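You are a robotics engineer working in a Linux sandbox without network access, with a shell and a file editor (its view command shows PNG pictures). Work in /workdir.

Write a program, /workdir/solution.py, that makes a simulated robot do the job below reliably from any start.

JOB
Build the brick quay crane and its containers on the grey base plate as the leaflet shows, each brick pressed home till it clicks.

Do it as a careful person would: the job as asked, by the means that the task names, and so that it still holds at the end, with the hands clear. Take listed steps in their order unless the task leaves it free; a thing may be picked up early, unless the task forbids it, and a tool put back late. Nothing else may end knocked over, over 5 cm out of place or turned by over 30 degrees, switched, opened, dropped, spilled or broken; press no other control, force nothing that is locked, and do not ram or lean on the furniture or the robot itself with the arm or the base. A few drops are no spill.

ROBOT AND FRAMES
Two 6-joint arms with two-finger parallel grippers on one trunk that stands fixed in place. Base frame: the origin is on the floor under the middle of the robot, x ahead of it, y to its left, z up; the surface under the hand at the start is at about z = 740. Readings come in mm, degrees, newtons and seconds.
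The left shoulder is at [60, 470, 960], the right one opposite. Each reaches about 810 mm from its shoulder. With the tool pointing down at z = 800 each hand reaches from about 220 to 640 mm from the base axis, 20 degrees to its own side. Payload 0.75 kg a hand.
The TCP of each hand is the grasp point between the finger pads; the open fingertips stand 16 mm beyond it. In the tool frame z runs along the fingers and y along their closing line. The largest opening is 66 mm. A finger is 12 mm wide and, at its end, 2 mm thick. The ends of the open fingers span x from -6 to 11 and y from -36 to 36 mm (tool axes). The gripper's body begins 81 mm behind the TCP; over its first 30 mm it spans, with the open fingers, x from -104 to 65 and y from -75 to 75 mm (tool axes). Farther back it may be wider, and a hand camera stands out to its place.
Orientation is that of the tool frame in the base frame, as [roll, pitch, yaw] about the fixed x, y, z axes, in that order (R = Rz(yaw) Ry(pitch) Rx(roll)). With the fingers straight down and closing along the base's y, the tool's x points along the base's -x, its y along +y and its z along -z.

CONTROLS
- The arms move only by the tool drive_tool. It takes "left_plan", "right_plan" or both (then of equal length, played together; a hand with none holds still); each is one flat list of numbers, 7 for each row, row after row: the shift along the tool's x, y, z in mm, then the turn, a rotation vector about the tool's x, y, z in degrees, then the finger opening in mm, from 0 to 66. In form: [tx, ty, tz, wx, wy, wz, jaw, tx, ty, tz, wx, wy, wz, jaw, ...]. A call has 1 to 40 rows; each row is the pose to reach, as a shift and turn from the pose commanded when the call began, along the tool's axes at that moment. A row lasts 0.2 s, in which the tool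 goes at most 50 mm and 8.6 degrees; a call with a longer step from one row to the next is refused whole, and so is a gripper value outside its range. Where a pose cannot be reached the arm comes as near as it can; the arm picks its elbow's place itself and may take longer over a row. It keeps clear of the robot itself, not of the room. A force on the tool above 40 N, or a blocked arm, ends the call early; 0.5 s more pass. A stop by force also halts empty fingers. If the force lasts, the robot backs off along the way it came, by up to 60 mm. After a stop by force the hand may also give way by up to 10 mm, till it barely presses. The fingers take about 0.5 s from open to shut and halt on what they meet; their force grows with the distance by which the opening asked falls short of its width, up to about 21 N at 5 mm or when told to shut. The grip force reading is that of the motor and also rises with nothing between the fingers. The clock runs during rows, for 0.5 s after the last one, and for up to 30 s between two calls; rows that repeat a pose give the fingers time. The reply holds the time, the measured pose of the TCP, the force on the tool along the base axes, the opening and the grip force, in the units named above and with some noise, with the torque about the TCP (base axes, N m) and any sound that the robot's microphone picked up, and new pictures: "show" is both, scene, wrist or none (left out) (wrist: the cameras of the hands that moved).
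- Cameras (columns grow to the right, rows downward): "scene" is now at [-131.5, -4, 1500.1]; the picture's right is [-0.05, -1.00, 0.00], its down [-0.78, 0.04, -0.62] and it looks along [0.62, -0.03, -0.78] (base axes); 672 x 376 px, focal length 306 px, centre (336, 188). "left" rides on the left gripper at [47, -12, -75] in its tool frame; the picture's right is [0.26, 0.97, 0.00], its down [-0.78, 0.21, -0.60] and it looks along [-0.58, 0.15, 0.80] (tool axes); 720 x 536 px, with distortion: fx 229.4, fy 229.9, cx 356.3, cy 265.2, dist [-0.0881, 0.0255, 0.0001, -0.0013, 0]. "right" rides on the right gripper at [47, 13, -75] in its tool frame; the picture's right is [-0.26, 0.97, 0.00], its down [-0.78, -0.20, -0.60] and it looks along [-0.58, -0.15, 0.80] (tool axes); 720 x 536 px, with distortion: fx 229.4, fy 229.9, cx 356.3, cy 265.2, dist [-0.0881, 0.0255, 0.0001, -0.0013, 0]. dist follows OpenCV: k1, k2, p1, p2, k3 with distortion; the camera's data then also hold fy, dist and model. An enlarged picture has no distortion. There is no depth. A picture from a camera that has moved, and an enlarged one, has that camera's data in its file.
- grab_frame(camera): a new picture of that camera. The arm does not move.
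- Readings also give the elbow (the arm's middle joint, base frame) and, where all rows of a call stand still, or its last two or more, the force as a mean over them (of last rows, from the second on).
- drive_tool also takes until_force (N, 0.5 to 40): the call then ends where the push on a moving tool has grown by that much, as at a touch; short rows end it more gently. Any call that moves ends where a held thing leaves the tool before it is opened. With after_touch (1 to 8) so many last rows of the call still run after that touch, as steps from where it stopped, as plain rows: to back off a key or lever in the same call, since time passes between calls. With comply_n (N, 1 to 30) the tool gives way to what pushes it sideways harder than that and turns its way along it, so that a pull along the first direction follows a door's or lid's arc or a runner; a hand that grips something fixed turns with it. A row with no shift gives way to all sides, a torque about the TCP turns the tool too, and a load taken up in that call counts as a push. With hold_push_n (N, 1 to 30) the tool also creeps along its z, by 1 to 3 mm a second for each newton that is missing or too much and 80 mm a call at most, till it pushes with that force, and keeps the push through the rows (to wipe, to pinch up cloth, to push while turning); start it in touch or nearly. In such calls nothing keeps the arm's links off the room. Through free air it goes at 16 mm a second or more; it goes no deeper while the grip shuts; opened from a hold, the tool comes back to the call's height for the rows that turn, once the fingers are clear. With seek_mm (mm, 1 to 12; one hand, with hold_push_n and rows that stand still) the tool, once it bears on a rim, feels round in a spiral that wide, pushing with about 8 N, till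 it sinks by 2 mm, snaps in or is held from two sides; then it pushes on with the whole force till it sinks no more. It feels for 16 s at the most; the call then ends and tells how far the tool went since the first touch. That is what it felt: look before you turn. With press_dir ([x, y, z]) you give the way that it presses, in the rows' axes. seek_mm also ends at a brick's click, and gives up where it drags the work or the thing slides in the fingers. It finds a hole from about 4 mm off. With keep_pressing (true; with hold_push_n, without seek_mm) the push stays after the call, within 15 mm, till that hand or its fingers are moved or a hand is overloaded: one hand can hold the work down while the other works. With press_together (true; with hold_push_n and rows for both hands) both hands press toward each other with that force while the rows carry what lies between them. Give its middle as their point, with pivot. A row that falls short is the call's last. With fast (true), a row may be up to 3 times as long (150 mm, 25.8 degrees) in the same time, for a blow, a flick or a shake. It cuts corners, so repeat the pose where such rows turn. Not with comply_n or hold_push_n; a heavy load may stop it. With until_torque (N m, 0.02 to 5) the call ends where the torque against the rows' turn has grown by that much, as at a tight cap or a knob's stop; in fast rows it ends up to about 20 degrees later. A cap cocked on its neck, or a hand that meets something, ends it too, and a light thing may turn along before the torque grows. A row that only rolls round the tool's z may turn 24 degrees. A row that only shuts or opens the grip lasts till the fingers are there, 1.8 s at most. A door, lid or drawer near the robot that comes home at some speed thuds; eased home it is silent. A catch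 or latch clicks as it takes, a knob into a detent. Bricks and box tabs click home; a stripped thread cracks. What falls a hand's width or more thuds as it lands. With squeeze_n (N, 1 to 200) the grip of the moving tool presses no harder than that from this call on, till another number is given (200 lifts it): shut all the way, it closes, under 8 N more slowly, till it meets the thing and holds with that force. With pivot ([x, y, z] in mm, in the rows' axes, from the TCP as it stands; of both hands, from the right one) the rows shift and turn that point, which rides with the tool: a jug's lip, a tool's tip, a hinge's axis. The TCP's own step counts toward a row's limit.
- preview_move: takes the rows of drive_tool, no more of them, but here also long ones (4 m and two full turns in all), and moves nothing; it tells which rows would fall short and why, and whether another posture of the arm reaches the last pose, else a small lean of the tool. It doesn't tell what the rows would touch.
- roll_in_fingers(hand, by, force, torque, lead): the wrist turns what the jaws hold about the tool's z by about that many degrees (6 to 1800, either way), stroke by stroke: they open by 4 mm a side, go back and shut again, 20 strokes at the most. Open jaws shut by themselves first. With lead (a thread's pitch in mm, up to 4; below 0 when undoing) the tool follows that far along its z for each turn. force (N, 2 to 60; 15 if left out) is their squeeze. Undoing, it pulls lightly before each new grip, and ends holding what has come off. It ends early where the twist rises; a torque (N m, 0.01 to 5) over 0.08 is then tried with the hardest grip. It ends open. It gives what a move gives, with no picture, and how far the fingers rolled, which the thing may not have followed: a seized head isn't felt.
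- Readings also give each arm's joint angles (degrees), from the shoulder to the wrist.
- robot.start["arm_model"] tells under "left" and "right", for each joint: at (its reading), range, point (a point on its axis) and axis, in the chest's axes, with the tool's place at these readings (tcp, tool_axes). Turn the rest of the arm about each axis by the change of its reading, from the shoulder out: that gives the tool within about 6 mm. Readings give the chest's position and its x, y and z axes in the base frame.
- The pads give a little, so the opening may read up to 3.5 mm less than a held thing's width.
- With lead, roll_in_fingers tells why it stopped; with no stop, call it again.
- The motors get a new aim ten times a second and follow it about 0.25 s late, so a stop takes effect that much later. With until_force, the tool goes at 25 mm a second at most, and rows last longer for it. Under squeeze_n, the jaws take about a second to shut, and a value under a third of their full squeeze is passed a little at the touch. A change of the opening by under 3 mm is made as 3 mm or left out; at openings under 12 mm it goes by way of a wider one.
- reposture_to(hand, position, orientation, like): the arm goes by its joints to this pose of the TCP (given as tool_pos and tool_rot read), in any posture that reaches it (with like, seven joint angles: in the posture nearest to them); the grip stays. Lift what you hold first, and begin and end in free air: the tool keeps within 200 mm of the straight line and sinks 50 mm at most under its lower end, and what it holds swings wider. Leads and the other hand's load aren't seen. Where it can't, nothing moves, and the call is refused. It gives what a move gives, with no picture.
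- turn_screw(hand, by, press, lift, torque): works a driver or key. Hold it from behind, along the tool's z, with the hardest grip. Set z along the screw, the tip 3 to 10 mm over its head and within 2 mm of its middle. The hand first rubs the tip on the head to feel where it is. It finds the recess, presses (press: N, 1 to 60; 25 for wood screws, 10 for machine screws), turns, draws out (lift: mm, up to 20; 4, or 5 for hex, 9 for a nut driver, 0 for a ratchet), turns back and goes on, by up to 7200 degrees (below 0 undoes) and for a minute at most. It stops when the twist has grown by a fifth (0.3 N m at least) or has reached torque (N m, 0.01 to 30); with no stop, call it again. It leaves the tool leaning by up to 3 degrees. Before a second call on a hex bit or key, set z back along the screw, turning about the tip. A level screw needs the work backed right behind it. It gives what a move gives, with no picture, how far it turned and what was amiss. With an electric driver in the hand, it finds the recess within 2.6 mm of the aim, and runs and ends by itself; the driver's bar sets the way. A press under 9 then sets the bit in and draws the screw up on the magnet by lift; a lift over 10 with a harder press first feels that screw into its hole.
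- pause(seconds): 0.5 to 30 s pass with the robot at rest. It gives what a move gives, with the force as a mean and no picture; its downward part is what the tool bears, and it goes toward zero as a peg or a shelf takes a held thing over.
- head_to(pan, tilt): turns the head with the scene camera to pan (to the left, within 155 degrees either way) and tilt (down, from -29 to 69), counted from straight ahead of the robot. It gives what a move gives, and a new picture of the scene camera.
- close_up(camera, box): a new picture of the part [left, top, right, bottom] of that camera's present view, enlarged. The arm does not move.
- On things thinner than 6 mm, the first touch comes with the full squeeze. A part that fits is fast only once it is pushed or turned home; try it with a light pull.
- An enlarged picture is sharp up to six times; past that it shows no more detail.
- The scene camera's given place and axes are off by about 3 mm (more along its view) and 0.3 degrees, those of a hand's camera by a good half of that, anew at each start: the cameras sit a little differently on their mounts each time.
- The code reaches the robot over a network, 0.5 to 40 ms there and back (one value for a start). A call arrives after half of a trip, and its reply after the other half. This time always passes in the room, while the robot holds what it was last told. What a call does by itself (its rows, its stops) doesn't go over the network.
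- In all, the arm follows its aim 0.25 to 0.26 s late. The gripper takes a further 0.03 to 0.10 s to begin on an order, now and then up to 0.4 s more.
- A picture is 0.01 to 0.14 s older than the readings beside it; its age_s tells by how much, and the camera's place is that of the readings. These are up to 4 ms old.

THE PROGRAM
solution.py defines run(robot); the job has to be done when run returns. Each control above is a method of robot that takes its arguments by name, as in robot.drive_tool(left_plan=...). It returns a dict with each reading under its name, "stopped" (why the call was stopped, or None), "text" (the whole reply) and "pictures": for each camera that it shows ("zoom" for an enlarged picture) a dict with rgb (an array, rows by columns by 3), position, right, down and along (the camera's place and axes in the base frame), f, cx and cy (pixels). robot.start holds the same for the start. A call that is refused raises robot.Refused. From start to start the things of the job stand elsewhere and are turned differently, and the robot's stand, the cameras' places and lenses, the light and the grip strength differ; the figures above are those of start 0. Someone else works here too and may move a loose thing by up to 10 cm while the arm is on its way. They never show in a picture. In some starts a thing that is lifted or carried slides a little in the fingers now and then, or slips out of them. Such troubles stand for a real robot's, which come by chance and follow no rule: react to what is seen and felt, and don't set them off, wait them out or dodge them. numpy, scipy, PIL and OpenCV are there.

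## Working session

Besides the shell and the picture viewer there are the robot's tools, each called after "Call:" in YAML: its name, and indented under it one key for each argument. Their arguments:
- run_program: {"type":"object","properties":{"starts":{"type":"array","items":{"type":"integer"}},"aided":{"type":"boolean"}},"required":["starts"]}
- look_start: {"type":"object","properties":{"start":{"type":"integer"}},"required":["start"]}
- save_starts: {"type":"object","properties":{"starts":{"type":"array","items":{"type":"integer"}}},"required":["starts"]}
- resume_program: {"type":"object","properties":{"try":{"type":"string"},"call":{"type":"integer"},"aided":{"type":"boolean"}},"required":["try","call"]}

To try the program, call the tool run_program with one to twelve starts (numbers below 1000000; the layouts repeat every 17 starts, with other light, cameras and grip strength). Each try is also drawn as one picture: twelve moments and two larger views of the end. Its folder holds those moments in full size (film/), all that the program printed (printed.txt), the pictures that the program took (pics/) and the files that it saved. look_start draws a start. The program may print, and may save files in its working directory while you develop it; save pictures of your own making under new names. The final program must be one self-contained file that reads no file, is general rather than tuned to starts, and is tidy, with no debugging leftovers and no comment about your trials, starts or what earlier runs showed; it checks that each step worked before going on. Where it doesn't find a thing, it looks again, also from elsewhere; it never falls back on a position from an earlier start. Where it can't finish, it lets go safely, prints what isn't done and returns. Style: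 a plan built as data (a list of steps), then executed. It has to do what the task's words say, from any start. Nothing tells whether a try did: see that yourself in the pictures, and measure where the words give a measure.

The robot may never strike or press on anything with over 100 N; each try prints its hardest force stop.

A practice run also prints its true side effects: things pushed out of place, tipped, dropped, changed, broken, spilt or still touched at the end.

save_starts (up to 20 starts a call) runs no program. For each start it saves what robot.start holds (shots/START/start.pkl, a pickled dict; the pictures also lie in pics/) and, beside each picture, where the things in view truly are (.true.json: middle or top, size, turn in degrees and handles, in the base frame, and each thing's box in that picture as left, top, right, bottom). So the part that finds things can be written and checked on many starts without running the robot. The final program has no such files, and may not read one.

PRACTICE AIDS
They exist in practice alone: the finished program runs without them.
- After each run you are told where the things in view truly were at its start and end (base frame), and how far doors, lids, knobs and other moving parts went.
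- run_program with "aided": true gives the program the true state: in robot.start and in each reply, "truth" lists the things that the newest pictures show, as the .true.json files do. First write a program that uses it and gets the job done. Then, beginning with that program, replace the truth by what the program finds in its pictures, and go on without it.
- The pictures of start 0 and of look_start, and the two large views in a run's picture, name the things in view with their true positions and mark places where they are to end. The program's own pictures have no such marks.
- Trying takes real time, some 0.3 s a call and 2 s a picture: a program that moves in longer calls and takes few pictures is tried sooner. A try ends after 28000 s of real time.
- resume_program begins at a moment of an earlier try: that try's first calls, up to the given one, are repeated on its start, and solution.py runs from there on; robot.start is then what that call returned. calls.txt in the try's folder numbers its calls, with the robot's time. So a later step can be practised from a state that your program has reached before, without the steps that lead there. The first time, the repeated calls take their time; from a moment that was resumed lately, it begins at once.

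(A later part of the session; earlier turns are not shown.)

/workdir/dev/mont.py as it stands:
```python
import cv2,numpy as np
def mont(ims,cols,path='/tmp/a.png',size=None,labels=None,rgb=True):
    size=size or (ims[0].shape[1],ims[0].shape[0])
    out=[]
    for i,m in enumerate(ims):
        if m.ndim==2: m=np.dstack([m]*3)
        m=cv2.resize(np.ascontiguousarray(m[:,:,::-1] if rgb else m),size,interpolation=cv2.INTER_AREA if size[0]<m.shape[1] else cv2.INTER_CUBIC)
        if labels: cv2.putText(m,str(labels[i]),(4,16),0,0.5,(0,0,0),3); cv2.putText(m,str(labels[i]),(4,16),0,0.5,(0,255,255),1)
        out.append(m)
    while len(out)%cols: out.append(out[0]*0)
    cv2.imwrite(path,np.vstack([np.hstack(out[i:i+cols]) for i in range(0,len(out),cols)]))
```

```bash
cd /workdir && cat src/70_builder.py
```

```text
# -------------------------------------------------------------------------------- building

HEAD_VIEWS = ((-6, 52), (-18, 54), (8, 50))
ON_STUDS = 3.9                                  # a part that rests on the studs' tops is this high over its seat
ALIGNED = 0.55                                  # the studs surely take a part from this far off
PULL = 12.0                                     # a part is tried by lifting it this far
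NUDGES = np.vstack([np.zeros((2, 3)), 0.6 * ring(4)])
TAPS, CARRIES, ATTEMPTS = 12, 10, 7


def forces_for(name):
    """How hard a held part is pressed; any harder and it would slide in the fingers."""
    return (10, 15) if is_narrow(name) else (12, 20) if KINDS[name].length == 2 or is_flat(name) else (12, 20, 26)


def push_spots(steps):
    """Where fingers can push on these parts, over each group of studs that holds one."""
    for k, step in enumerate(steps):
        kind, studs = KINDS[step.kind], studs_under(step)
        for group in [studs] if kind.length <= 4 else [studs[:4], studs[-4:], studs]:
            spot = seat_of(step) + group.mean(0) + (6 * (kind.form == "slope"), 0, kind.height + 1.5)
            if all((np.abs(spot - seat_of(other))[:2] > half_size(other.kind)).any() for other in steps[k + 1:]):
                yield spot


class Builder:
    """Knows what lies where, and carries the steps out."""

    def __init__(self, robot):
        self.rig = Rig(robot)
        self.hands = [Hand(self.rig, side) for side in ("left", "right")]
        self.at_work = list(self.hands)
        self.plate, self.built, self.loose = None, (), []
        self.head_view = None
        self.bare_ground = Ground(np.zeros(MAP_SIZE, np.float32), np.zeros(MAP_SIZE, bool))
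        self.pressed = False                    # whether the next step's part may be stuck on its studs

    @property
    def on_plate(self):
        """The steps whose parts stand on the base plate, whether they are home or not."""
        return tuple(PLAN[:len(self.built) + (self.pressed and not any(hand.load for hand in self.hands))])

    def crane(self, steps):
        return [Part("base plate", self.plate)] + [Part(step.kind, self.plate @ pose(seat_of(step))) for step in steps]

    def ground(self, without=None, before=None):
        """All that stands on the table, now or when a later step is due."""
        crane = [] if self.plate is None else self.crane(PLAN[:PLAN.index(before)] if before else self.on_plate)
        return self.bare_ground.with_parts(crane + [part for part in self.loose if part is not without])

    def landmarks(self):
        plate = shape_of("base plate", self.on_plate), standing(self.plate)
        return [plate] + [(shape_of(part.name), part.pose) for part in self.loose if part.stands]

    def wanted(self, but=()):
        """The names of the parts that ought to lie loose, without these."""
        names = Counter(step.kind for step in PLAN[len(self.built) + self.pressed:])
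        names -= Counter(part.name for part in (*but, *(hand.load for hand in self.hands if hand.load)))
        return list(names.elements())

    def forget(self, part):
        self.loose = [other for other in self.loose if other is not part]

    # ------------------------------------------------------------------ getting about

    def travel(self, hand, goal):
        self.park(but=hand)
        self.at_work = [hand]
        hand.move(*plan_way(hand, hand.drawn_in(goal), self.ground()))

    def park(self, but=None):
        for hand in [hand for hand in self.at_work if hand is not but]:
            hand.move(*plan_way(hand, offset(330, hand.shoulder[1], TABLE + 350) @ DOWN, self.ground()))
            self.at_work.remove(hand)

    # ------------------------------------------------------------------ looking

    def survey(self):
        """Finds the base plate and the loose parts with the head, which turns further while any is missing.

        Gives the parts that have turned up in new places.
        """
        self.park()
        names, known, first, findings = self.wanted(), self.loose, self.plate is None, []
        for pan, tilt in HEAD_VIEWS:
            view = Survey(self.rig.head_picture(pan, tilt))
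            plate = view.find_plate(self.on_plate, self.plate)
            if plate is not None:
                parts = view.find_parts(names) if names else []
                findings.append((plate, parts + view.hidden_parts(names, parts, known), view))
                if len(findings[-1][1]) == len(names):
                    break
        if not findings:
            raise Trouble("the base plate is not to be seen")
        self.plate, self.loose, self.head_view = max(findings, key=lambda finding: len(finding[1]))
        self.bare_ground = self.head_view.ground()
        if not self.built and self.plate[1, 0] > 0:
            self.plate = self.plate @ offset(rz=180)        # the leaflet's front is the side toward the robot
        return [part for part in self.loose if not first and not any(
            other.name == part.name and other.stands == part.stands and norm((other.pose - part.pose)[:3, 3]) < 10
            for other in known)]

    def inspect(self, spot, name):
        """Looks round a spot with a hand's camera for a part that may lie in any way, also on other parts."""
        hand = min(self.hands, key=lambda hand: norm(spot - hand.shoulder[:2]) - 150 * (hand in self.at_work))
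        self.calibrate(hand)
        hand.jaw = 66.0
        self.travel(hand, offset(np.clip(spot[0] + 30, 370, 560), spot[1], TABLE + 200) @ DOWN)
        picture = hand.look()
        picture.pose = hand.camera(picture)
        plate, *parts = self.crane(self.on_plate) + self.loose
        known = Ground(0 * self.bare_ground.heights, self.bare_ground.table).with_parts([plate] + parts)
        view = Survey(picture, known)
        view.set_aside(finger_shape(66, FINGER_CUTS[:4]), hand.pose)
        for part in parts:
            view.set_aside(shape_of(part.name), part.pose)
        leads = [known.floors(picture.pose, ray, shape_of(name).length / 2) for ray in view.leads(name, plate.pose)]
        for spots in sorted(filter(None, leads), key=lambda spots: norm(spots[0][:2] - spot)):
            fit = hand.make_out(name, spots)
            if known.has_room_for(Part(name, fit.pose)) and view.likeness(name, fit) > least_score(name) + 0.07:
                upright = fit.pose[2, 3] < TABLE + 3 and fit.pose[2, 2] > 0.998
                self.loose.append(Part(name, standing(fit.pose) if upright else fit.pose))
                self.head_view.set_aside(shape_of(name), fit.pose)
                self.bare_ground = self.head_view.ground()
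                return

    def search(self, doubtful):
        """Looks closely at these parts, which may have toppled, and all over the table for any that is missing."""
        for part in doubtful:
            self.forget(part)
        spots = [self.plate[:2, 3] + shift for shift in ((0, 0), (110, 0))]
        spots += sorted(np.array([*product((340, 530), range(-450, 451, 180))]), key=lambda spot: norm(spot - spots[0]))
        for spot in [part.pose[:2, 3] for part in doubtful] + spots:
            for name in self.wanted(but=self.loose):
                self.inspect(spot, name)
        self.loose += [part for part in doubtful if part.name in self.wanted(but=self.loose)]

    def calibrate(self, hand):
        """Shows the hand's camera the base plate and some of the parts from four sides, unless it has seen them."""
        if hand.calibrated:
            return
        hand.jaw, pictures, ground = 66.0, [], self.ground().grown(CLEARANCE)
        spots = np.array([at[:2, 3] for _, at in self.landmarks()])
        costs = norm(spots - hand.shoulder[:2]) / 100 - 2 * (np.arange(len(spots)) == 0)
        for yaw in np.sign(hand.shoulder[1]) * np.array([0, 40, -50, -120]):
            views = np.array([hand.drawn_in(offset(*spot, TABLE + 115, rz=yaw) @ DOWN, 560) for spot in spots])
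            best = np.argmin(costs + tool_costs(hand, views, 66, ground))
            costs += 3 * (norm(spots - spots[best]) < 70)
            self.travel(hand, views[best])
            pictures.append(hand.look())
        hand.calibrate(pictures, self.landmarks())

    def find_part(self, hand, part, expected, reach):
        """The part's pose as this hand sees it.  A part that is not there is forgotten."""
        locate, expected = (hand.locate, standing(expected)) if part.stands else (hand.locate_stray, expected)
        fit = locate(hand.look(), shape_of(part.name), expected, reach)
        if fit.score < least_score(part.name):
            self.forget(part)
            raise Trouble(f"the {part.name} is not where it was")
        part.pose[:] = standing(fit.pose) if part.stands else fit.pose
        return pose(fit.pose[:3, 3], expected[:3, :3]) if is_narrow(part.name) and part.stands else fit.pose

    def find_plate(self, hand, reaches=(8,)):
        """Takes the base plate to be where this hand sees it, and gives the picture and the fit's score.

        A plate that has been moved is left to the head, since the hand may see neither of its ends.
        """
        shape, picture = shape_of("base plate", self.on_plate), hand.look()
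        for reach in reaches:
            fit = hand.locate(picture, shape, standing(self.plate), reach)
            if fit.score > least_score("base plate") and norm((fit.pose - self.plate)[:2, 3]) < PITCH / 2:
                self.plate = fit.pose
                return picture, fit.score
        raise Trouble("the base plate is not where it was")

    def compare(self, hand, step, seat):
        """How far beside its stud the held part's worst socket is, and how high the sockets are over the seat."""
        if not hand.measure_load() or hand.lowest_point(pose()) < -2:
            raise Trouble(f"the {step.kind} sits badly in the fingers")
        shifts = apply(inverse(self.plate @ seat) @ hand.pose @ hand.load.pose, studs_under(step)) - studs_under(step)
        return norm(shifts[:, :2]).max(), shifts[:, 2].mean()

    def off_seat(self, hand, step):
        """How far from its seat the hand sees the step's part, which may be home, on the studs' tops or aslant."""
        picture, _ = self.find_plate(hand)
        plate = inverse(hand.camera(picture)) @ self.plate
        seat, screens = plate @ pose(seat_of(step)), hand.screens() + [(shape_of("base plate", self.built), plate)]
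        fits = [fit_shape(picture, shape_of(step.kind), seat @ offset(z=z), screens, slack=(3, 3, play, play, play, 1))
                for z, play in ((0, 0.07), (ON_STUDS - 1, 0.07), (ON_STUDS / 2, 1))]
        fit = max(fits, key=lambda fit: fit.score)
        return norm((fit.pose - seat)[:3, 3]) if fit.score > least_score(step.kind) - 0.05 else np.inf

    # ------------------------------------------------------------------ handling

    def pick(self, part, carry):
        """Takes the part, unless it is seen to stand so that the carry has to be planned anew."""
        hand, grasp, flat = carry.hand, carry.grasp, is_flat(part.name) and part.stands
        hand.jaw = carry.opening
        self.travel(hand, raised(carry.source @ grasp, HOVER))
        seen = self.find_part(hand, part, carry.source, 10)
        moved = offset_of(inverse(carry.source) @ seen)
        if norm(moved[:3]) > 6 or norm(moved[3:]) > 8 or hand.spare(seen @ grasp) < 0:
            return False
        for allowed in (1.5, 2.0, 2.5, 3.0):
            hand.descend(seen @ grasp, (allowed - 0.5) * flat)
            seen = self.find_part(hand, part, seen, 3)
            along, across, above = apply(inverse(seen) @ hand.pose, TIP) - apply(grasp, TIP)
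            hand.make_up_for(seen @ grasp, flat and above < 2)
            if max(abs(along), abs(across) / 2, abs(above) * (1.4 if flat else 0.7)) < allowed:
                break
        else:
            raise Trouble(f"the fingers do not get down beside the {part.name}")
        ways = hand.grip(Part(part.name, seen))
        self.forget(part)
        hand.rise(HOVER)
        hand.measure_load(ways)
        return True

    def put_down(self, hand, opening, places):
        name, grasp = hand.load.name, inverse(hand.load.pose)
        opening = min(max(opening, round(hand.gap) + 12), 66)
        _, place = best_place(hand, name, grasp, opening, places, self.ground())
        self.travel(hand, raised(place @ grasp, HOVER))
        hand.measure_load()
        aim = raised(place, max(TABLE - hand.lowest_point(place), 0))
        for beyond in (1.0, 2.5, 4.0):
            hand.descend(aim @ inverse(hand.load.pose), beyond)
            landed = hand.pose @ hand.load.pose
            if landed[2, 3] < aim[2, 3] + 1.5 * beyond:
                break
        else:
            raise Trouble(f"something lies where the {name} was to be put down")
        hand.release(opening)
        self.loose.append(Part(name, standing(landed) if Part(name, place).stands else landed))
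        hand.rise(HOVER)

    def tap(self, hand, step, seat, beyond):
        """Brings the held part down to the studs' tops and compares it with its seat."""
        tool = seat @ offset(z=ON_STUDS) @ inverse(hand.load.pose)
        hand.descend(self.plate @ tool, beyond)
        self.find_plate(hand, (2, 8))
        hand.make_up_for(self.plate @ tool, beyond > 0)
        return self.compare(hand, step, seat)

    def felt_seat(self, hand, step, seat):
        """The seat, shifted by what the camera errs in a narrow part's distance.  That is felt on the stud's rim."""
        _, above = self.tap(hand, step, seat @ offset(y=3), 2.7)
        sight = apply(seat, 10 * UP) - (inverse(self.plate) @ hand.pose @ hand.mount)[:3, 3]
        return pose((above - ON_STUDS) * sight / sight[2]) @ seat

    def set_on_studs(self, hand, step, seat):
        """Sets the held part lightly on its studs, as often as it takes to meet them.

        A first descent in free air tells where the arm comes to rest.
        """
        self.tap(hand, step, seat @ offset(z=4), 0)
        aim, felt_with = seat, pose()
        for allowed in ALIGNED + 0.025 * np.arange(TAPS):
            if self.rig.clicked:
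                return
            if is_narrow(step.kind) and norm((hand.load.pose - felt_with)[:3, 3]) > 0.5:
                aim, felt_with = self.felt_seat(hand, step, seat), hand.load.pose
            aside, above = self.tap(hand, step, aim, 1.5)
            if above < ON_STUDS + 2.5 and aside < allowed:
                return
        raise Trouble(f"the {step.kind} does not come to rest over its studs")

    def has_caught(self, hand, step, seat):
        """Whether a part that was pressed is seen to have sunk, or holds in a light pull."""
        _, score = self.find_plate(hand, (2, 8))
        aside, above = self.compare(hand, step, seat)
        if aside < 1 and above < ON_STUDS - 0.55 and not is_narrow(step.kind):
            return True
        tool, plate = hand.pose, self.plate
        hand.rise(PULL)
        with suppress(Trouble):
            if self.find_plate(hand)[1] > 0.8 * score and self.plate[2, 3] < TABLE + 2:
                return False
        self.plate = plate
        hand.move(tool, pace=2.5)
        return True

    def fit_on(self, hand, step, seat):
        """Presses the held part on, till it clicks or has at least caught on its studs, and lets go of it."""
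        self.travel(hand, raised(self.plate @ seat, 35) @ inverse(hand.load.pose))
        self.find_plate(hand)
        self.compare(hand, step, seat)
        self.rig.clicks = min(self.rig.clicks, 0)
        for nudge in NUDGES:
            self.set_on_studs(hand, step, seat @ pose(nudge))
            self.pressed = True
            hand.press_home(apply(hand.load.pose, studs_under(step).mean(0)), forces_for(step.kind))
            if self.rig.clicked or self.has_caught(hand, step, seat):
                break
            self.pressed = False
        else:
            raise Trouble(f"the {step.kind} does not go onto its studs")
        hand.release(opening_for(step.kind) - 4)
        hand.rise(45)

    def point_at(self, spot, shift=np.zeros(3)):
        """Brings shut fingers over a spot.  Gives the hand and its pose on the spot, in the base plate's frame."""
        hand, tool = best_poke(self.hands, self.plate, spot, self.ground(), shift)
        self.calibrate(hand)
        hand.jaw = 0.0
        self.travel(hand, raised(tool, 35))
        return hand, inverse(self.plate) @ tool

    def push_home(self, step):
        """Pushes on a part, harder and harder, till it clicks; and on all the others, as one may have come loose."""
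        for effort, steps in ((2, [step]), (3, [step]), (3, self.on_plate), (4, [step])):
            for spot in push_spots(steps):
                hand, tool = self.point_at(spot)
                if self.off_seat(hand, step) > ON_STUDS + 2 and steps == [step]:
                    return False
                hand.descend(self.plate @ tool, 1.0)
                hand.press_home(TIP, (14, 21, 27, 33)[:effort])
                hand.rise(40)
                if self.rig.clicked:
                    return True
        return self.off_seat(hand, step) < 1.5

    def settle(self, step):
        """A part that was pressed on is built once it is home; if it won't go home, it is a loose part again."""
        home = self.rig.clicked or self.push_home(step)
        self.pressed, self.rig.clicks = False, 0
        if not home:
            raise Trouble(f"the {step.kind} has not gone home")
        self.built += (step,)

    def draw_plate_in(self, step):
        """Slides the base plate nearer if the hands cannot reach the step's seat."""
        shift = plate_shift(self.hands, PLAN[PLAN.index(step):], self.plate, self.bare_ground, self.loose)
        if shift.any():
            hand, tool = self.point_at(PLATE * UP, shift)
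            self.find_plate(hand)
            hand.descend(self.plate @ tool, 1.0)
            hand.drag(shift)
            hand.rise(HOVER)
            self.plate = pose(shift) @ self.plate
            self.search(self.survey())

    # ------------------------------------------------------------------ the steps

    def carry_aside(self, step, chosen):
        """A part that this step would wall in, if there is one, and the carry that takes it away."""
        def pick_cost(part, before):
            return min(loose_picks(hand, part, self.ground(part, before))[0].cost for hand in self.hands)

        later = PLAN[PLAN.index(step) + 1:]
        for part in self.loose:
            due = [other for other in later if other.kind == part.name]
            if due and part is not chosen and norm((part.pose - self.plate @ pose(seat_of(step)))[:2, 3]) < 150:
                cost = pick_cost(part, later[0])
                if cost > 2.5 and cost > pick_cost(part, step) + 0.5:
                    grounds = self.ground(part), self.ground(part, due[-1])
                    carry = best_relay(self.hands, due[-1], part, self.plate, *grounds)
                    if carry.cost < np.inf:
                        return part, carry
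        return None

    def choose_carry(self, step):
        """The part that is to be taken next, and its carry.  Strays come first, as they may be in the way."""
        options = [(part, best_righting(self.hands, part, self.plate, self.ground(part)))
                   for part in self.loose if not part.stands]
        options = options or [(part, next_carry(self.hands, step, part, self.plate, self.ground(part)))
                              for part in self.loose if part.name == step.kind]
        if not options:
            raise Trouble(f"no {step.kind} is to be seen")
        part, carry = min(options, key=lambda option: option[1].cost + norm((option[0].pose - self.plate)[:2, 3]) / 300)
        if carry.cost == np.inf:
            raise Trouble(f"the {part.name} is out of reach")
        return part.stands and self.carry_aside(step, part) or (part, carry)

    def make_carry(self, part, carry, step):
        if not carry.hand.calibrated:
            self.calibrate(carry.hand)
        elif self.pick(part, carry):
            if carry.seat is None:
                self.put_down(carry.hand, carry.opening, carry.places)
                if not part.stands:
                    self.search(self.loose[-1:])
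            else:
                self.fit_on(carry.hand, step, carry.seat)

    def build(self, step):
        self.draw_plate_in(step)
        for _ in range(CARRIES):
            if not self.pressed:
                self.make_carry(*self.choose_carry(step), step)
            if self.pressed:
                self.settle(step)
            if step in self.built:
                return
        raise Trouble(f"no good way is found for the {step.kind}")

    def empty_hands(self):
        for hand in self.hands:
            if hand.load:
                self.put_down(hand, 0, righting_places(hand.load.name, self.ground(), self.hands, self.plate))

    def back_off(self):
        """Lets go of a part that may be stuck on its studs, and lifts the hands."""
        self.pressed |= self.rig.clicked
        for hand in self.at_work:
            if hand.load and (self.pressed or hand.gap < 8):
                hand.release(opening_for(hand.load.name) - 4)
            hand.rise(40)

    def recover(self):
        """Gets the hands clear and empty, and looks at everything anew."""
        self.back_off()
        moved = self.survey()
        self.empty_hands()
        self.search(moved)

    def carry_out(self, step):
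        for hand in self.hands:
            hand.shunned = []
        for attempt in range(ATTEMPTS):
            try:
                if attempt or self.plate is None:
                    self.recover()
                self.build(step)
                return True
            except TROUBLES as trouble:
                print(f"panel {step.panel}, {step.kind}: {trouble}")
                for hand in self.at_work:
                    hand.shunned.append(hand.pose)
                    hand.calibrated &= attempt % 2 == 0
        return False

    def finish(self):
        """Leaves the hands empty and clear, however far the work has got."""
        for action in (self.back_off, self.empty_hands, self.survey, self.empty_hands, self.park):
            with suppress(*TROUBLES):
                action()


def run(robot):
    builder = Builder(robot)
    for step in PLAN:
        if not builder.carry_out(step):
            break
    builder.finish()
    left = PLAN[len(builder.built):]
    if left:
        print("not done:", ", ".join(f"{step.kind} (panel {step.panel})" for step in left))
```

```bash
cd /workdir && cat dev/ed.py dev/mk.sh dev/trace.py dev/rp.py dev/tr.sh
```

```text
def sub(f,a,b,n=1):
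    s=open(f).read(); assert s.count(a)==n,(f,a,s.count(a)); open(f,'w').write(s.replace(a,b))
def between(f,a,b,new):
    s=open(f).read(); assert s.count(a)==1,(f,a,s.count(a)); i=s.index(a); j=s.index(b,i); open(f,'w').write(s[:i]+new+s[j:])
HD,G,F,S,A,H,P,B=('/workdir/src/'+n+'.py' for n in ('00_head','10_geometry','20_fit','30_survey','40_arm','50_hand','60_planner','70_builder')); T='/workdir/dev/trace.py'
#!/bin/bash
# dev/mk.sh extra files... -> solution.py
cd /workdir; cat src/*.py "$@" > solution.py; python3 -m py_compile solution.py && echo ok


# ---- dev tracing
import pickle as _pk, time as _time, traceback as _tb
np.set_printoptions(precision=1,suppress=True,linewidth=220)
_LOG=[]; _TR=[]; _ST=dict(taps=0,pics=0,surveys=0,pushes=0,picks=0); _B=[]
def _t(*a): _TR.append('%4d '%len(_LOG)+' '.join(('%.2f'%x if isinstance(x,(float,np.floating)) else str(x)) for x in a))
def note(**k): _LOG[-1]['notes'].update(k)
_call0=Rig.call
def _call(self,control,**a):
    r=_call0(self,control,**a)
    e={k:v for k,v in r.items() if k not in('pictures','text')}
    e['extra']=[l for l in r['text'].split('\n') if not l.startswith(('left_','right_','chest','head pan','t:','left joints','right joints','truth','stops so far')) and 'times;' not in l]
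    e['pictures']={c:{k:v for k,v in p.items() if k!='rgb'} for c,p in r.get('pictures',{}).items()}
    e['control']=control; e['args']=a; e['notes']={}; _ST['pics']+=len(e['pictures'])
    _LOG.append(e)
    if e['extra']: _t('      >>',e['extra'])
    return r
Rig.call=_call
def _wrap(cls,name,before=None,after=None):
    f=getattr(cls,name)
    def g(self,*a,**k):
        c=before(self,*a,**k) if before else None
        try: r=f(self,*a,**k)
        except Trouble as e:
            if not hasattr(e,'told'): e.told=1; _t('!!!!',name,e)
            raise
        if after: after(self,r,c,*a,**k)
        return r
    setattr(cls,name,g)
_FITS=[]; _fs=fit_shape
def fit_shape(*a,**k): f=_fs(*a,**k); _FITS.append(f); del _FITS[:-40]; return f
def _fitof(h):
    f=[f for f in _FITS[::-1] if np.allclose(h.mount@f.pose,h.load.pose)]; return (f[0].score,f[0].count) if f else (0.0,0)
def _count(k): _ST[k]+=1
def _xy(T): return np.r_[T[:2,3],yaw_of(T)]
def _hs(h): return dict(side=h.side,errors=h.errors.copy(),doubt=h.doubt.copy(),mount=h.mount,gap=h.gap,load=tuple(h.load) if h.load else None,trail=h.trail.copy(),given=(h.given_mount,h.shoulder,h.lengths))
_wrap(Builder,'__init__',after=lambda s,r,c,*a:_B.append(s))
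_wrap(Builder,'build',lambda s,step:(_t('== STEP',PLAN.index(step),step.kind,'t=%.0f'%s.rig.readings['t']),note(state=dict(built=len(s.built),plate=s.plate,loose=[(p.name,p.pose.copy()) for p in s.loose],hands=[_hs(h) for h in s.hands]))))
_wrap(Builder,'survey',lambda s,*a:_count('surveys'),lambda s,r,c,*a:(_t('survey plate',_xy(s.plate),'loose',len(s.loose),'built',len(s.built)),note(survey=dict(plate=s.plate,loose=[(p.name,p.pose.copy()) for p in s.loose],built=len(s.built)))))
_wrap(Hand,'calibrate',lambda h,*a:_t(' calibrate',h.side),lambda h,r,c,*a:_t(' calibrated',h.errors,'mount',(h.mount-h.given_mount)[:3,3]))
def _desc(k):
    g=k.grasp; return 'lean %.0f roll %.0f twist %.0f open %d cost %.1f'%(np.degrees(np.arctan2(g[2,0],-g[2,2])),np.degrees(np.arcsin(g[2,1])),np.degrees(np.arctan(-g[0,1]/g[1,1])),k.opening,k.cost)
_wrap(Builder,'pick',lambda s,p,k:(_count('picks'),_t(' pick',k.hand.side,p.name,_xy(k.source),_desc(k))),lambda s,r,c,*a:r or _t(' replan'))
_wrap(Builder,'put_down',lambda s,h,*a:_t(' put_down',h.side),lambda s,r,c,*a:_t(' put',_xy(s.loose[-1].pose)))
_wrap(Builder,'fit_on',lambda s,h,*a:_t(' fit_on',h.side),lambda s,r,c,*a:_t(' fitted',s.rig.clicked))
_wrap(Builder,'push_home',lambda s,*a:(_count('pushes'),_t(' push_home')),lambda s,r,c,*a:_t(' pushed',r))
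_wrap(Builder,'off_seat',after=lambda s,r,c,*a:_t('   off_seat',r))
_wrap(Builder,'has_caught',after=lambda s,r,c,*a:_t('   caught',r))
def _tilt(m): return np.degrees(np.arccos(np.clip(m[2,2],-1,1)))
def _state(s): return dict(built=len(s.built),on=len(s.on_plate),plate=s.plate,loose=[(p.name,p.pose.copy()) for p in s.loose],hands=[_hs(h) for h in s.hands])
_wrap(Builder,'search',lambda s,d:_t(' search',[p.name for p in d],'missing',s.wanted(s.loose)))
_wrap(Builder,'inspect',lambda s,spot,n:(_t(' inspect',n,spot),len(s.loose))[1],lambda s,r,c,spot,n:_t(' inspected',*([s.loose[-1].stands,s.loose[-1].pose[:3,3],'tilt',_tilt(s.loose[-1].pose)] if len(s.loose)>c else ['-'])))
_wrap(Survey,'leads',lambda v,n,*a:note(leads=dict(_state(_B[0]),name=n)),lambda v,r,c,*a:_t('  leads',len(r)))
_wrap(Hand,'make_out',after=lambda h,f,c,n,spots:(note(locate=dict(_hs(h),expected=f.pose,reach=0,shape=(n,()),spots=spots),found=f.pose,after=h.errors.copy()),_t('   make_out',f.score,f.count,f.pose[:3,3],'tilt',_tilt(f.pose),'levels',len(spots))))
_wrap(Hand,'locate_stray',lambda h,pic,sh,ex,reach:note(locate=dict(_hs(h),expected=ex,reach=reach,shape=sh.key)),lambda h,f,c,pic,sh,ex,reach:(note(found=f.pose,after=h.errors.copy()),_t('   stray',f.score,f.count,offset_of(inverse(ex)@f.pose))))
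_wrap(Arm,'drag',lambda h,sh:_t(' drag',h.side,sh))
_wrap(Hand,'locate',lambda h,pic,sh,ex,reach:note(locate=dict(_hs(h),expected=ex,reach=reach,shape=sh.key)),lambda h,f,c,pic,sh,ex,reach:(note(found=f.pose,after=h.errors.copy()),_t('   locate',f.score,f.count,offset_of(inverse(ex)@f.pose))))
_wrap(Hand,'measure_load',lambda h,*a:_hs(h),lambda h,f,c,*a:(note(load=c,found=h.load.pose),_t('   load',*_fitof(h),offset_of(inverse(c['load'][1])@h.load.pose),'gap',h.gap,'over %.1f'%-h.lowest_point(pose()))))
_wrap(Hand,'grip',after=lambda h,r,c,p:_t('   grip',h.gap))
_wrap(Arm,'descend',after=lambda h,r,c,goal,*a,**k:(_count('taps'),_t('  descend miss',apply(h.pose,TIP)-apply(goal,TIP),'Fz',h.read('wrist_force')[2]),note(descend=dict(goal=h.joints_for(goal),got=h.joints,cmd=h.solve(h.aim),trail=h.trail.copy(),side=h.side))))
_wrap(Arm,'press',lambda h,f,p:h.pose,lambda h,r,c,f,p:_t('  press',f,'moved',apply(h.pose,p)-apply(c,p),'F',h.read('wrist_force')))
_so=shape_of
def shape_of(*a): s=_so(*a); s.key=(a[0],tuple(tuple(x) for x in a[1]) if a[1:] else ()); return s
_wrap(Builder,'compare',after=lambda s,r,c,h,step,seat:_t('   rel %s miss %.2f'%(offset_of(inverse(s.plate@seat)@h.pose@h.load.pose),r[0])))
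_wrap(Builder,'felt_seat',after=lambda s,r,c,h,st,seat:_t('   lower',(r-seat)[:3,3]))
_run=run
def run(robot):
    t0=_time.time()
    try: _run(robot)
    except Exception: _t(_tb.format_exc()); print(_tb.format_exc())
    finally:
        _pk.dump(_LOG,open('log.pkl','wb')); open('trace.txt','w').write('\n'.join(_TR)+'\n')
        print('built',len(_B[0].built),'heard',{k:sum(str(e.get('heard')).count(k) for e in _LOG) for k in ('click','pop','thud')},'calls',len(_LOG),_ST,'real %.0f'%(_time.time()-t0))
exec(open('/workdir/dev/load.py').read())
class FakeRobot:
    def __init__(s,n):
        s.start=pickle.load(open('/workdir/shots/%d/start.pkl'%(n if os.path.exists('/workdir/shots/%d'%n) else n%17),'rb'))
def startof(d): return int(d.split('start')[1])
def hand_at(d,e,st):
    """a Hand in the state that a note recorded"""
    rig=Rig(FakeRobot(startof(d))); h=Hand(rig,st['side']); rig.readings={**rig.readings,**e,st['side']+'_finger_gap':st['gap']}
    h.errors,h.doubt,h.mount,h.trail=st['errors'].copy(),st['doubt'].copy(),st['mount'],st['trail']; h.load=Part(*st['load']) if st['load'] else None
    if 'given' in st: h.given_mount,h.shoulder,h.lengths=st['given']
    h.given_mount,h.mount=(offset(*offset_of(m)) for m in (h.given_mount,h.mount))
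    return h
def survey_pic(L,i):
    """the stitched picture of the last head_to at or before call i"""
    k=max(j for j in range(i) if L[j]['control']=='head_to'); return stitch(picof(L[k]),[picof(e) for e in L[k+1:k+7]])
def heads(L): return [e['i'] for e in L if e['control']=='head_to']
def crop_at(p,xyz,w=500):
    c=p.project(apply(inverse(p.pose),xyz)); return cv2.getRectSubPix(p.rgb,(w,w*3//4),tuple(map(float,c.round())))
def builder_at(d,L,i):
    """a Builder in the state of the last step note at or before call i, with the ground of the last survey"""
    e=[x for x in L[:i] if 'state' in x['notes']][-1]; n=e['notes']['state']; b=Builder(FakeRobot(startof(d)))
    r=[x for x in L[:e['i']] if 'right_tool_pos' in x][-1]
    b.hands=[hand_at(d,r,s) for s in n['hands']]; b.plate,b.built,b.loose=n['plate'],tuple(PLAN[:n['built']]),[Part(*p) for p in n['loose']]
    s=[x for x in L[:i] if 'survey' in x['notes']][-1]; N=s['notes']['survey']; hs=[k for k in heads(L) if s['i']-25<k<=s['i']]
    v=b.head_view=Survey(survey_pic(L,hs[0])); v.set_aside(shape_of('base plate',tuple(PLAN[:N['built']])),N['plate'])
    for a,p in N['loose']: v.set_aside(shape_of(a),p)
    b.bare_ground=v.ground(); return b
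#!/bin/bash
# tr.sh RUN from to [grep -v pattern]
awk -v a=$2 -v b=$3 '$1>=a && $1<=b' /workdir/runs/$1/trace.txt | grep -Ev "${4:-^$}" | sed -E 's/ +/ /g; s/\[ /[/; s/ \]/]/; s/-0\.( |\])/0\1/g; s/\.( |\])/\1/g' | cut -c1-170
```

```bash
cd /workdir && cat dev/e21.py dev/t12.py dev/t22.py dev/see.py dev/lint.py; ls runs | tail -30
```

```text
# ---- dev: lets parts slip out on their way to the seat
_fit_on=Builder.fit_on; _DROPS={}
def _slipping(b,h,step,seat):
    if not _DROPS:
        rng=np.random.default_rng(int(b.plate[0,3]*1e4)); _DROPS.update(rng=rng,at=set(rng.choice(19,5,replace=False).tolist()))
    k=PLAN.index(step)
    if k in _DROPS['at']:
        _DROPS['at'].remove(k); rng=_DROPS['rng']
        way=plan_way(h,h.drawn_in(raised(b.plate@seat,35)@inverse(h.load.pose)),b.ground())
        h.move(*way[:1+rng.integers(len(way))]); at=h.pose@h.load.pose
        h.set_jaw(h.gap+10); h.set_jaw(0); _t('DROP',step.kind,at[:3,3]); print('DROP',k,step.kind)
        raise Stopped('dropped')
    return _fit_on(b,h,step,seat)
Builder.fit_on=_slipping
exec(open('/workdir/dev/rp.py').read())
def desc(k):
    g=k.grasp; roll=np.degrees(np.arcsin(g[2,1])); tw=np.degrees(np.arctan(-g[0,1]/g[1,1])); lean=np.degrees(np.arctan2(g[2,0],-g[2,2]))
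    return k.hand.side[0].upper()+('%d'%round(lean) if abs(lean)>1 else '')+('r%d'%round(abs(roll)) if abs(roll)>1 else '')+('t%d'%round(abs(tw)) if abs(tw)>1 else '')+('a' if abs(apply(g,TIP)[0])>22 else '')
def one(n):
    h,t,parts=pickle.load(open('/workdir/dev/ground%d.pkl'%n,'rb')); parts=[Part(a,standing(b)) for a,b in parts]; P=parts.pop().pose
    if P[1,0]>0: P=P@offset(rz=180)
    B=Builder(FakeRobot(n)); B.bare_ground=Ground(h,t); B.plate=P; B.loose=parts; out=[]; t0=time.time()
    def do(part,c,step):
        out.append(('[%s]'%part.name if part.name!=PLAN[len(B.built)].kind else '')+desc(c)+('(%s %.0f)'%(part.name,c.cost) if c.cost>(2.6 if c.seat is not None else 6.5) else '')+(' ' if c.seat is not None else '>'))
        B.loose=[q for q in B.loose if q is not part]
        if c.seat is not None: B.built+=(step,)
        else: B.loose.append(Part(part.name,best_place(c.hand,part.name,c.grasp,c.opening,c.places,B.ground())[1]))
    B.make_carry=do
    def dp(step):
        sh=plate_shift(B.hands,PLAN[PLAN.index(step):],B.plate,B.bare_ground,B.loose)
        if sh.any(): hd,T=best_poke(B.hands,B.plate,PLATE*UP,B.ground(),sh); out.append('{drag %s %s %.0f}'%(sh,hd.side,tilt_of(T@DOWN))); B.plate=pose(sh)@B.plate
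    B.draw_plate_in=dp
    for h in B.hands: h.calibrated=True
    for step in PLAN:
        try: B.build(step)
        except Trouble as e: out.append('<%s>'%e); B.built+=(step,)
    return '%2d %.0fs '%(n,time.time()-t0)+''.join(out)
if __name__=='__main__':
    from multiprocessing import Pool
    with Pool(2) as P:
        for r in P.imap(one,[int(a) for a in sys.argv[1:]] or range(17)): print(r)
# replays every logged survey and compares with what the run found
import os; os.environ['OMP_NUM_THREADS']=os.environ['OPENBLAS_NUM_THREADS']='1'
exec(open('/workdir/dev/rp.py').read()); cv2.setNumThreads(1)
def one(d):
    L=loadrun(d); out=[]; last=None; known=[]
    for e in L:
        if 'survey' in e['notes']:
            n=e['notes']['survey']; t0=time.time()
            if n['built']<19:
                s=Survey(survey_pic(L,e['i'])); T=s.find_plate(tuple(PLAN[:n['built']]),last); names=[p[0] for p in n['loose']]
                parts=s.find_parts(names); s.ground()
                bad=[a for a,P in n['loose'] if not any(p.name==a and norm((p.pose-P)[:3,3])<2 for p in parts)]
                out.append('%d:b%d %s %d/%d %s %.0fs'%(e['i'],n['built'],'none' if T is None else '%.1f'%norm((T-n['plate'])[:3,3]),len(parts),len(names),bad,time.time()-t0))
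            last=n['plate']
    return d+' '+' | '.join(out)
from multiprocessing import Pool
with Pool(2) as P:
    for r in P.imap(one,[d.split('/')[-1] for a in sys.argv[1:] for d in sorted(glob.glob('/workdir/runs/'+a))]): print(r,flush=True)
# see.py RUN call... : draws the logged fits
exec(open('/workdir/dev/rp.py').read())
CROP=False
def view(d,L,i,gain=1,marks=True):
    e=L[i-1]; N=e['notes']; p=picof(e)
    if 'load' in N:
        h=hand_at(d,e,N['load']); it=[(shape_of(h.load.name),inverse(h.mount)@N['found'],[h.fingers()]),(*h.fingers(),())]
    elif 'locate' in N:
        st=N['locate']; h=hand_at(d,e,st); sh=shape_of(st['shape'][0],tuple(Step(*x) for x in st['shape'][1])) if 'shape' in st else shape_of('base plate',tuple(PLAN[:st['built']]))
        it=[(sh,inverse(h.camera(p,N.get('after')))@N['found'],h.screens())]
    else: it=[]
    if gain!=1: p.rgb=np.uint8(255*(p.rgb/255.)**(1/gain))
    if CROP:
        a=draw(p,it[:1],3,crop=1.5); e=visible_edges(p,*it[0]); px=(p.project(apply(it[0][1],e[:,:3]))+.5)*3-.5; c=(px.min(0)+px.max(0))/2
        return np.hstack([a,cv2.getRectSubPix(draw(p,[],3),a.shape[:2],(float(int(c[0])),float(int(c[1]))))])
    return draw(p,it if marks else [],1,dot=1)
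if __name__=='__main__':
    ims=[]; lab=[]; gain=1; marks=True; size=(600,450); cols=3
    for a in sys.argv[1:]:
        if 'start' in a: d=a; L=loadrun(d)
        elif a[0]=='g': gain=float(a[1:])
        elif a[0]=='x': CROP=True; size=(600,300)
        elif a[0]=='m': marks=not marks
        elif a[0]=='s': size=(int(a[1:]),int(a[1:])*3//4)
        elif a[0]=='c': cols=int(a[1:])
        else: ims.append(view(d,L,int(a),gain,marks)); lab.append(d+' '+a)
    mont(ims,min(cols,len(ims)),size=size,labels=lab)
import ast,glob,re,collections
src=''.join(open(f).read() for f in sorted(glob.glob('/workdir/src/*.py'))); t=ast.parse(src)
used=collections.Counter(n.id for n in ast.walk(t) if isinstance(n,ast.Name) and isinstance(n.ctx,ast.Load))
attrs=collections.Counter(n.attr for n in ast.walk(t) if isinstance(n,ast.Attribute) and isinstance(n.ctx,ast.Load))
top=set()
for n in t.body:
    names=[]
    if isinstance(n,(ast.Import,ast.ImportFrom)): names=[a.asname or a.name for a in n.names]
    elif isinstance(n,(ast.FunctionDef,ast.ClassDef)): names=[n.name]
    elif isinstance(n,ast.Assign): names=[x.id for g in n.targets for x in ast.walk(g) if isinstance(x,ast.Name)]
    top|=set(names)
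    for x in names:
        if not used[x] and x!='run': print('unused',x)
    if isinstance(n,ast.ClassDef):
        for m in n.body:
            if isinstance(m,ast.FunctionDef) and not attrs[m.name] and m.name!='__init__': print('unused method',m.name)
for n in ast.walk(t):
    if isinstance(n,ast.Attribute) and isinstance(n.ctx,ast.Store) and not attrs[n.attr]: print('unused attr',n.attr)
    if isinstance(n,ast.FunctionDef):
        st={x.id for x in ast.walk(n) if isinstance(x,ast.Name) and isinstance(x.ctx,ast.Store)}|{a.arg for a in n.args.args}
        ld={x.id for x in ast.walk(n) if isinstance(x,ast.Name) and isinstance(x.ctx,ast.Load)}
        for x in st-ld-{'_','self'}: print('unused local',n.name,x)
        for x in st&top: print('shadows',n.name,x)
for i,l in enumerate(src.split('\n')):
    if len(l)>120 or l!=l.rstrip(): print('line',i+1,len(l))
print('blank runs',[src[:m.start()].count('\n') for m in re.finditer(r'\n{4,}',src)],'lines',src.count('\n'))
024_start106
024_start107
024_start108
024_start109
024_start110
024_start111
025_start0
025_start1
025_start12
025_start2
025_start3
025_start5
025_start6
025_start8
026_start101
026_start102
026_start103
026_start106
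026_start112
026_start113
026_start114
026_start115
027_start0
027_start1
027_start12
027_start2
027_start3
027_start5
027_start6
027_start8
```

```bash
cd /workdir && grep -n -E '!!!!|DROP|stopped' runs/027_start6/trace.txt | cut -c1-200 | head -50; cat dev/load.py
```

```text
33:  32 DROP red 2x4 [ 375.8 -149.4  788.6]
34:  32 !!!! build dropped
155: 156 DROP black 2x2 [360.1 -63.9 789.9]
156: 156 !!!! build dropped
227: 249 DROP black 2x2 [ 375.8 -134.9  788.8]
228: 249 !!!! build dropped
375: 393 DROP yellow 2x2 [ 378.1 -160.1  821.8]
376: 393 !!!! build dropped
656: 704 DROP white roof [354.8  -4.6 810.2]
657: 704 !!!! build dropped
679: 734 !!!! fit_on the base plate is not where it was
684: 747       >> ['stopped in row 1 (right hand): the force on the tool passed its limit at 40 N (the readings are from after the stop); the commanded pose is now the measured one']
685: 747 !!!! put_down the right arm was stopped in row 1 (right hand): the force on the tool passed its limit at 40 N (the readings are from after the stop); the commanded pose is now the measured on
706: 772 !!!! pick the white roof is not where it was
729: 799       >> ['stopped in row 1 (right hand): the force on the tool passed its limit at 40 N (the readings are from after the stop); the commanded pose is now the measured one']
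730: 799 !!!! grip the right arm was stopped in row 1 (right hand): the force on the tool passed its limit at 40 N (the readings are from after the stop); the commanded pose is now the measured one
744: 831 !!!! pick the white roof is not where it was
769: 859       >> ['stopped in row 1 (right hand): the force on the tool passed its limit at 40 N (the readings are from after the stop); the commanded pose is now the measured one']
770: 859 !!!! grip the right arm was stopped in row 1 (right hand): the force on the tool passed its limit at 40 N (the readings are from after the stop); the commanded pose is now the measured one
import glob,sys,pickle,time,json,os
sys.path.insert(0,'/workdir/dev')
from mont import mont
for _f in sorted(glob.glob('/workdir/src/*.py')): exec(compile(open(_f).read(),_f,'exec'))
np.set_printoptions(precision=2,suppress=True,linewidth=200)
MR=pose([46.62,11.65,-76.15],turn(-25.64,-33.38,100.82))
def draw(pic,items,scale=2,screens=(),crop=None,gain=1,dot=0):
    im=cv2.resize(np.clip(pic.rgb*float(gain),0,255).astype(np.uint8),None,fx=scale,fy=scale,interpolation=cv2.INTER_CUBIC); allp=[]
    for it in items:
        sh,T=it[:2]; e=visible_edges(pic,sh,T,it[2] if len(it)>2 else screens)
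        px=(pic.project(apply(T,e[:,:3]))+.5)*scale-.5; allp.append(px)
        for p in px: cv2.circle(im,(int(round(p[0])),int(round(p[1]))),1 if scale>=2 else dot,(255,0,255),-1)
    if crop:
        a=np.vstack(allp); c=(a.min(0)+a.max(0))/2 if len(a) else np.array([100,100]); h=int(max(np.ptp(a,axis=0))*crop) if len(a) else 100
        im=cv2.getRectSubPix(im,(h,h),(float(int(c[0])),float(int(c[1]))))
    return im
def six(T): return np.r_[T[:3,3],rotvec(T)]
def loadrun(d):
    d=glob.glob('/workdir/runs/'+d)[0]
    L=pickle.load(open(d+'/log.pkl','rb'))
    files=sorted(glob.glob(d+'/pics/*.png'),key=lambda f:int(os.path.basename(f).split('_')[0]))
    files=[f for f in files if not os.path.basename(f).startswith('000_')]
    k=0
    for i,e in enumerate(L):
        e['i']=i+1
        for c,p in e['pictures'].items():
            if k<len(files): e['file']=files[k]
            e['cam']=p; k+=1
    if k!=len(files): print('picture count differs',k,len(files))
    return L
def picof(e): return Picture(dict(e['cam'],rgb=cv2.imread(e['file'])[:,:,::-1]))
NAMES={'grey base plate':'base plate','red two-by-four brick':'red 2x4','blue two-by-four brick':'blue 2x4','green two-by-four brick':'green 2x4','white two-by-three brick':'white 2x3','black two-by-two brick':'black 2x2','yellow two-by-two brick':'yellow 2x2','blue two-by-two brick':'blue 2x2','red two-by-two brick':'red 2x2','clear blue two-by-two brick':'clear 2x2','yellow two-by-ten building plate':'yellow beam','black round brick':'black bollard','blue two-by-two sloped brick':'blue slope'}
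def truepose(t): return pose([*t['centre'][:2],t['foot_top_z'][0]],turn(z=t['yaw']))
NAMES.update({'white two-by-two building plate':'white roof','orange round brick':'orange lamp'})
def mosaic(d):
    L=loadrun(d); w=[e for e in L if 'wide' in e['notes']][0]
    return stitch(picof(w),[picof(e) for e in L if 'scan' in e['notes']][:6]),w['notes'].get('things') or w.get('truth')
def tilt_of(m): return np.degrees(np.arccos(np.clip(m[2, 2], -1, 1)))
```

```bash
cd /workdir && dev/tr.sh 027_start6 700 900
```

```text
 701 load 0.64 191 [0.4 0.1 0.2 0 0.4 -0.3] gap 30.70 over 0.1
 704 DROP white roof [354.8 -4.6 810.2]
 704 !!!! build dropped
 715 survey plate [341.1 -135.2 -77.5] loose 4 built 15
 715 search ['white roof'] missing []
 715 inspect white roof [342.8 -8.6]
 717 leads 8
 718 make_out 0.93 215 [343.5 -9.2 740.2] tilt 0.03 levels 1
 718 inspected True [343.5 -9.2 740] tilt 0.00
 718 == STEP 15 white roof t=1390
 718 pick right white roof [343.5 -9.2 120.4] lean 0 roll 0 twist -0 open 48 cost 0.5
 720 locate 0.82 215 [1 0.6 0.2 0 0 -0.2]
 721 descend miss [3.1 2.1 6.2] Fz 10.90
 722 locate 0.82 215 [-0.5 -0.2 -0.1 0.1 0.1 0]
 723 descend miss [2.2 1.5 4.8] Fz 14.30
 724 locate 0.79 215 [0.1 -0.1 0 0 0.1 0.1]
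 725 descend miss [0.1 0.9 2.8] Fz 16.80
 726 locate 0.72 215 [1.3 -1.2 0.1 0.1 0 -0.9]
 727 descend miss [0.7 2.4 1.9] Fz 17.50
 728 locate 0.77 215 [4.1 -3.2 0.1 0 0 -3.3]
 729 grip 31.00
 731 load 0.63 190 [3.1 0.2 0 -0.1 -0.1 1.4] gap 31.00 over -1.9
 731 fit_on right
 734 locate 0.19 1808 [0.4 12 -0.2 -0.2 0 1.4]
 734 !!!! fit_on the base plate is not where it was
 743 survey plate [352.8 -117 -80.9] loose 3 built 15
 743 put_down right
 745 load 0.66 189 [0 0 0 0.1 0.4 0] gap 31.00 over -1.9
 746 descend miss [-0.1 1.1 -0.8] Fz 19.70
 747 >> ['stopped in row 1 (right hand): the force on the tool passed its limit at 40 N (the readings are from after the stop); the commanded pose is now the measured one
 747 !!!! put_down the right arm was stopped in row 1 (right hand): the force on the tool passed its limit at 40 N (the readings are from after the stop); the commanded p
 757 survey plate [352.8 -117 -80.9] loose 3 built 15
 757 put_down right
 759 load 0.00 0 [0 0 0 0 0 0] gap 43.20 over -1.9
 760 descend miss [-1.6 1.6 -2.1] Fz 12.10
 762 put [438.4 -278.4 -0.5]
 762 search [] missing []
 762 == STEP 15 white roof t=1481
 770 calibrate right
 770 locate 0.03 215 [11.3 5.8 0 0 0 4.1]
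 770 locate 0.71 219 [-0.5 -0.4 0 0 0 -0.4]
 770 locate 0.63 2665 [0.3 0.3 0.1 0 0.1 0.1]
 770 locate 0.00 0 [0 0 0 0 0 0]
 770 locate 0.06 238 [8.5 -1.4 0 0 0 1.8]
 770 locate 0.78 911 [-0.9 0.3 0.2 0.1 0.1 0.1]
 770 locate 0.66 104 [-0.3 1.8 -0.1 0 0 1.3]
 770 locate 0.71 182 [0.3 0.2 0 0 0 -0.2]
 770 locate 0.00 0 [0 0 0 0 0 0]
 770 calibrated [1.4 0.1 0.1 -3.1 -0.1 -3.8 -2.9 1.1 -0.4] mount [-3.1 1.4 1.9]
 770 pick right white roof [438.4 -278.4 -0.5] lean 0 roll 0 twist -0 open 48 cost 0.3
 772 locate 0.03 191 [-16.9 -15.6 0 0 0 -5.9]
 772 !!!! pick the white roof is not where it was
 782 survey plate [352.8 -117 -80.9] loose 4 built 15
 782 search ['white roof'] missing []
 782 inspect white roof [339.2 -298.9]
 790 calibrate right
 790 locate 0.75 189 [0 -0.3 0.1 0.1 0 -0.1]
 790 locate 0.64 2013 [0 0.3 0.1 0 0.1 -0.1]
 790 locate 0.68 219 [-0.5 0 -0.1 0 -0.1 -0.5]
 790 locate 0.64 2666 [0.2 0.1 0.2 0.1 0.1 0.1]
 790 locate 0.00 0 [0 0 0 0 0 0]
 790 locate 0.70 212 [0.8 -0.1 -0.1 0 -0.1 -0.1]
 790 locate 0.66 2165 [-0.8 0.6 0.1 0 0.1 0.1]
 790 locate 0.00 0 [0 0 0 0 0 0]
 790 locate 0.69 182 [0.5 0.5 0 0 0 -0.3]
 790 calibrated [1.5 0.1 0 -3 -0.1 -3.7 -2.1 0.7 -0.2] mount [-3.1 1.3 1.8]
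 793 leads 15
 794 make_out 0.90 238 [339.6 -297.5 740.4] tilt 0.93 levels 1
 794 inspected True [339.6 -297.5 740] tilt 0.00
 794 == STEP 15 white roof t=1558
 794 pick right white roof [339.6 -297.5 88.3] lean 0 roll 0 twist -0 open 48 cost 0.3
 796 locate 0.88 238 [-0.7 0.4 0.2 0 0 -0.1]
 797 descend miss [-0.7 0.3 -0.2] Fz 20.40
 798 locate 0.78 215 [0 0 0.3 0 0 0]
 799 >> ['stopped in row 1 (right hand): the force on the tool passed its limit at 40 N (the readings are from after the stop); the commanded pose is now the measured one
 799 !!!! grip the right arm was stopped in row 1 (right hand): the force on the tool passed its limit at 40 N (the readings are from after the stop); the commanded pose 
 823 survey plate [352.8 -117 -80.9] loose 3 built 15
 823 search [] missing ['white roof']
 823 inspect white roof [352.8 -117]
 824 >> ['heard: thud']
 825 leads 10
 826 make_out 0.50 238 [358 -145.3 749.9] tilt 8.23 levels 2
 826 inspected False [358 -145.3 749.9] tilt 8.23
 826 == STEP 15 white roof t=1612
 826 pick right white roof [358 -145.3 9.2] lean 5 roll -0 twist -0 open 46 cost 10.3
 829 stray 0.42 212 [1.1 -2.6 -2.1 -0.1 -1.4 -1.3]
 830 >> ['heard: pop']
 830 descend miss [3.9 4.7 5.8] Fz 18.10
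 831 stray 0.22 185 [-7.3 -6.2 0.5 -4.1 -2.7 -3.2]
 831 !!!! pick the white roof is not where it was
 841 survey plate [357.8 -111.3 -84.3] loose 4 built 15
 841 search ['white roof'] missing []
 841 inspect white roof [320.2 -473.9]
 849 calibrate right
 849 locate 0.75 189 [-0.1 -0.6 0 0.1 0 -0.1]
 849 locate 0.64 2052 [0 0.3 0.1 0 0.1 -0.1]
 849 locate 0.66 219 [-0.6 0.2 -0.2 0 0 -0.7]
 849 locate 0.55 3050 [-0.3 -0.5 0.5 -0.4 0.2 0]
 849 locate 0.00 0 [0 0 0 0 0 0]
 849 locate 0.69 212 [0.7 -0.2 -0.1 0 -0.1 -0.2]
 849 locate 0.63 2171 [-0.7 0.4 0.1 -0.1 0.1 0]
 849 locate 0.00 0 [0 0 0 0 0 0]
 849 locate 0.71 182 [0.7 0.8 0 0 0 -0.1]
 849 calibrated [1.4 0 0 -2.9 0 -3.7 -1.7 0.9 -0.1] mount [-3.3 1.3 2.3]
 851 leads 6
 852 make_out 0.93 215 [321.1 -469.3 740.2] tilt 1.27 levels 1
 852 inspected True [321.1 -469.3 740] tilt 0.00
 852 == STEP 15 white roof t=1680
 852 pick right white roof [321.1 -469.3 88.6] lean 0 roll 0 twist -0 open 48 cost 0.3
 854 locate 0.81 215 [0 0.2 0 0 0 -0.1]
 855 descend miss [0.8 1.1 0.4] Fz 29.10
 856 locate 0.81 215 [0 -0.2 -0.1 0 -0.1 -0.1]
 857 descend miss [0.9 -0.8 0.4] Fz 25.90
 858 locate 0.84 215 [0 -0.2 0 0 -0.1 -0.1]
 859 >> ['stopped in row 1 (right hand): the force on the tool passed its limit at 40 N (the readings are from after the stop); the commanded pose is now the measured one
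 859 !!!! grip the right arm was stopped in row 1 (right hand): the force on the tool passed its limit at 40 N (the readings are from after the stop); the commanded pose 
 884 survey plate [357.8 -111.4 -84.3] loose 3 built 15
```

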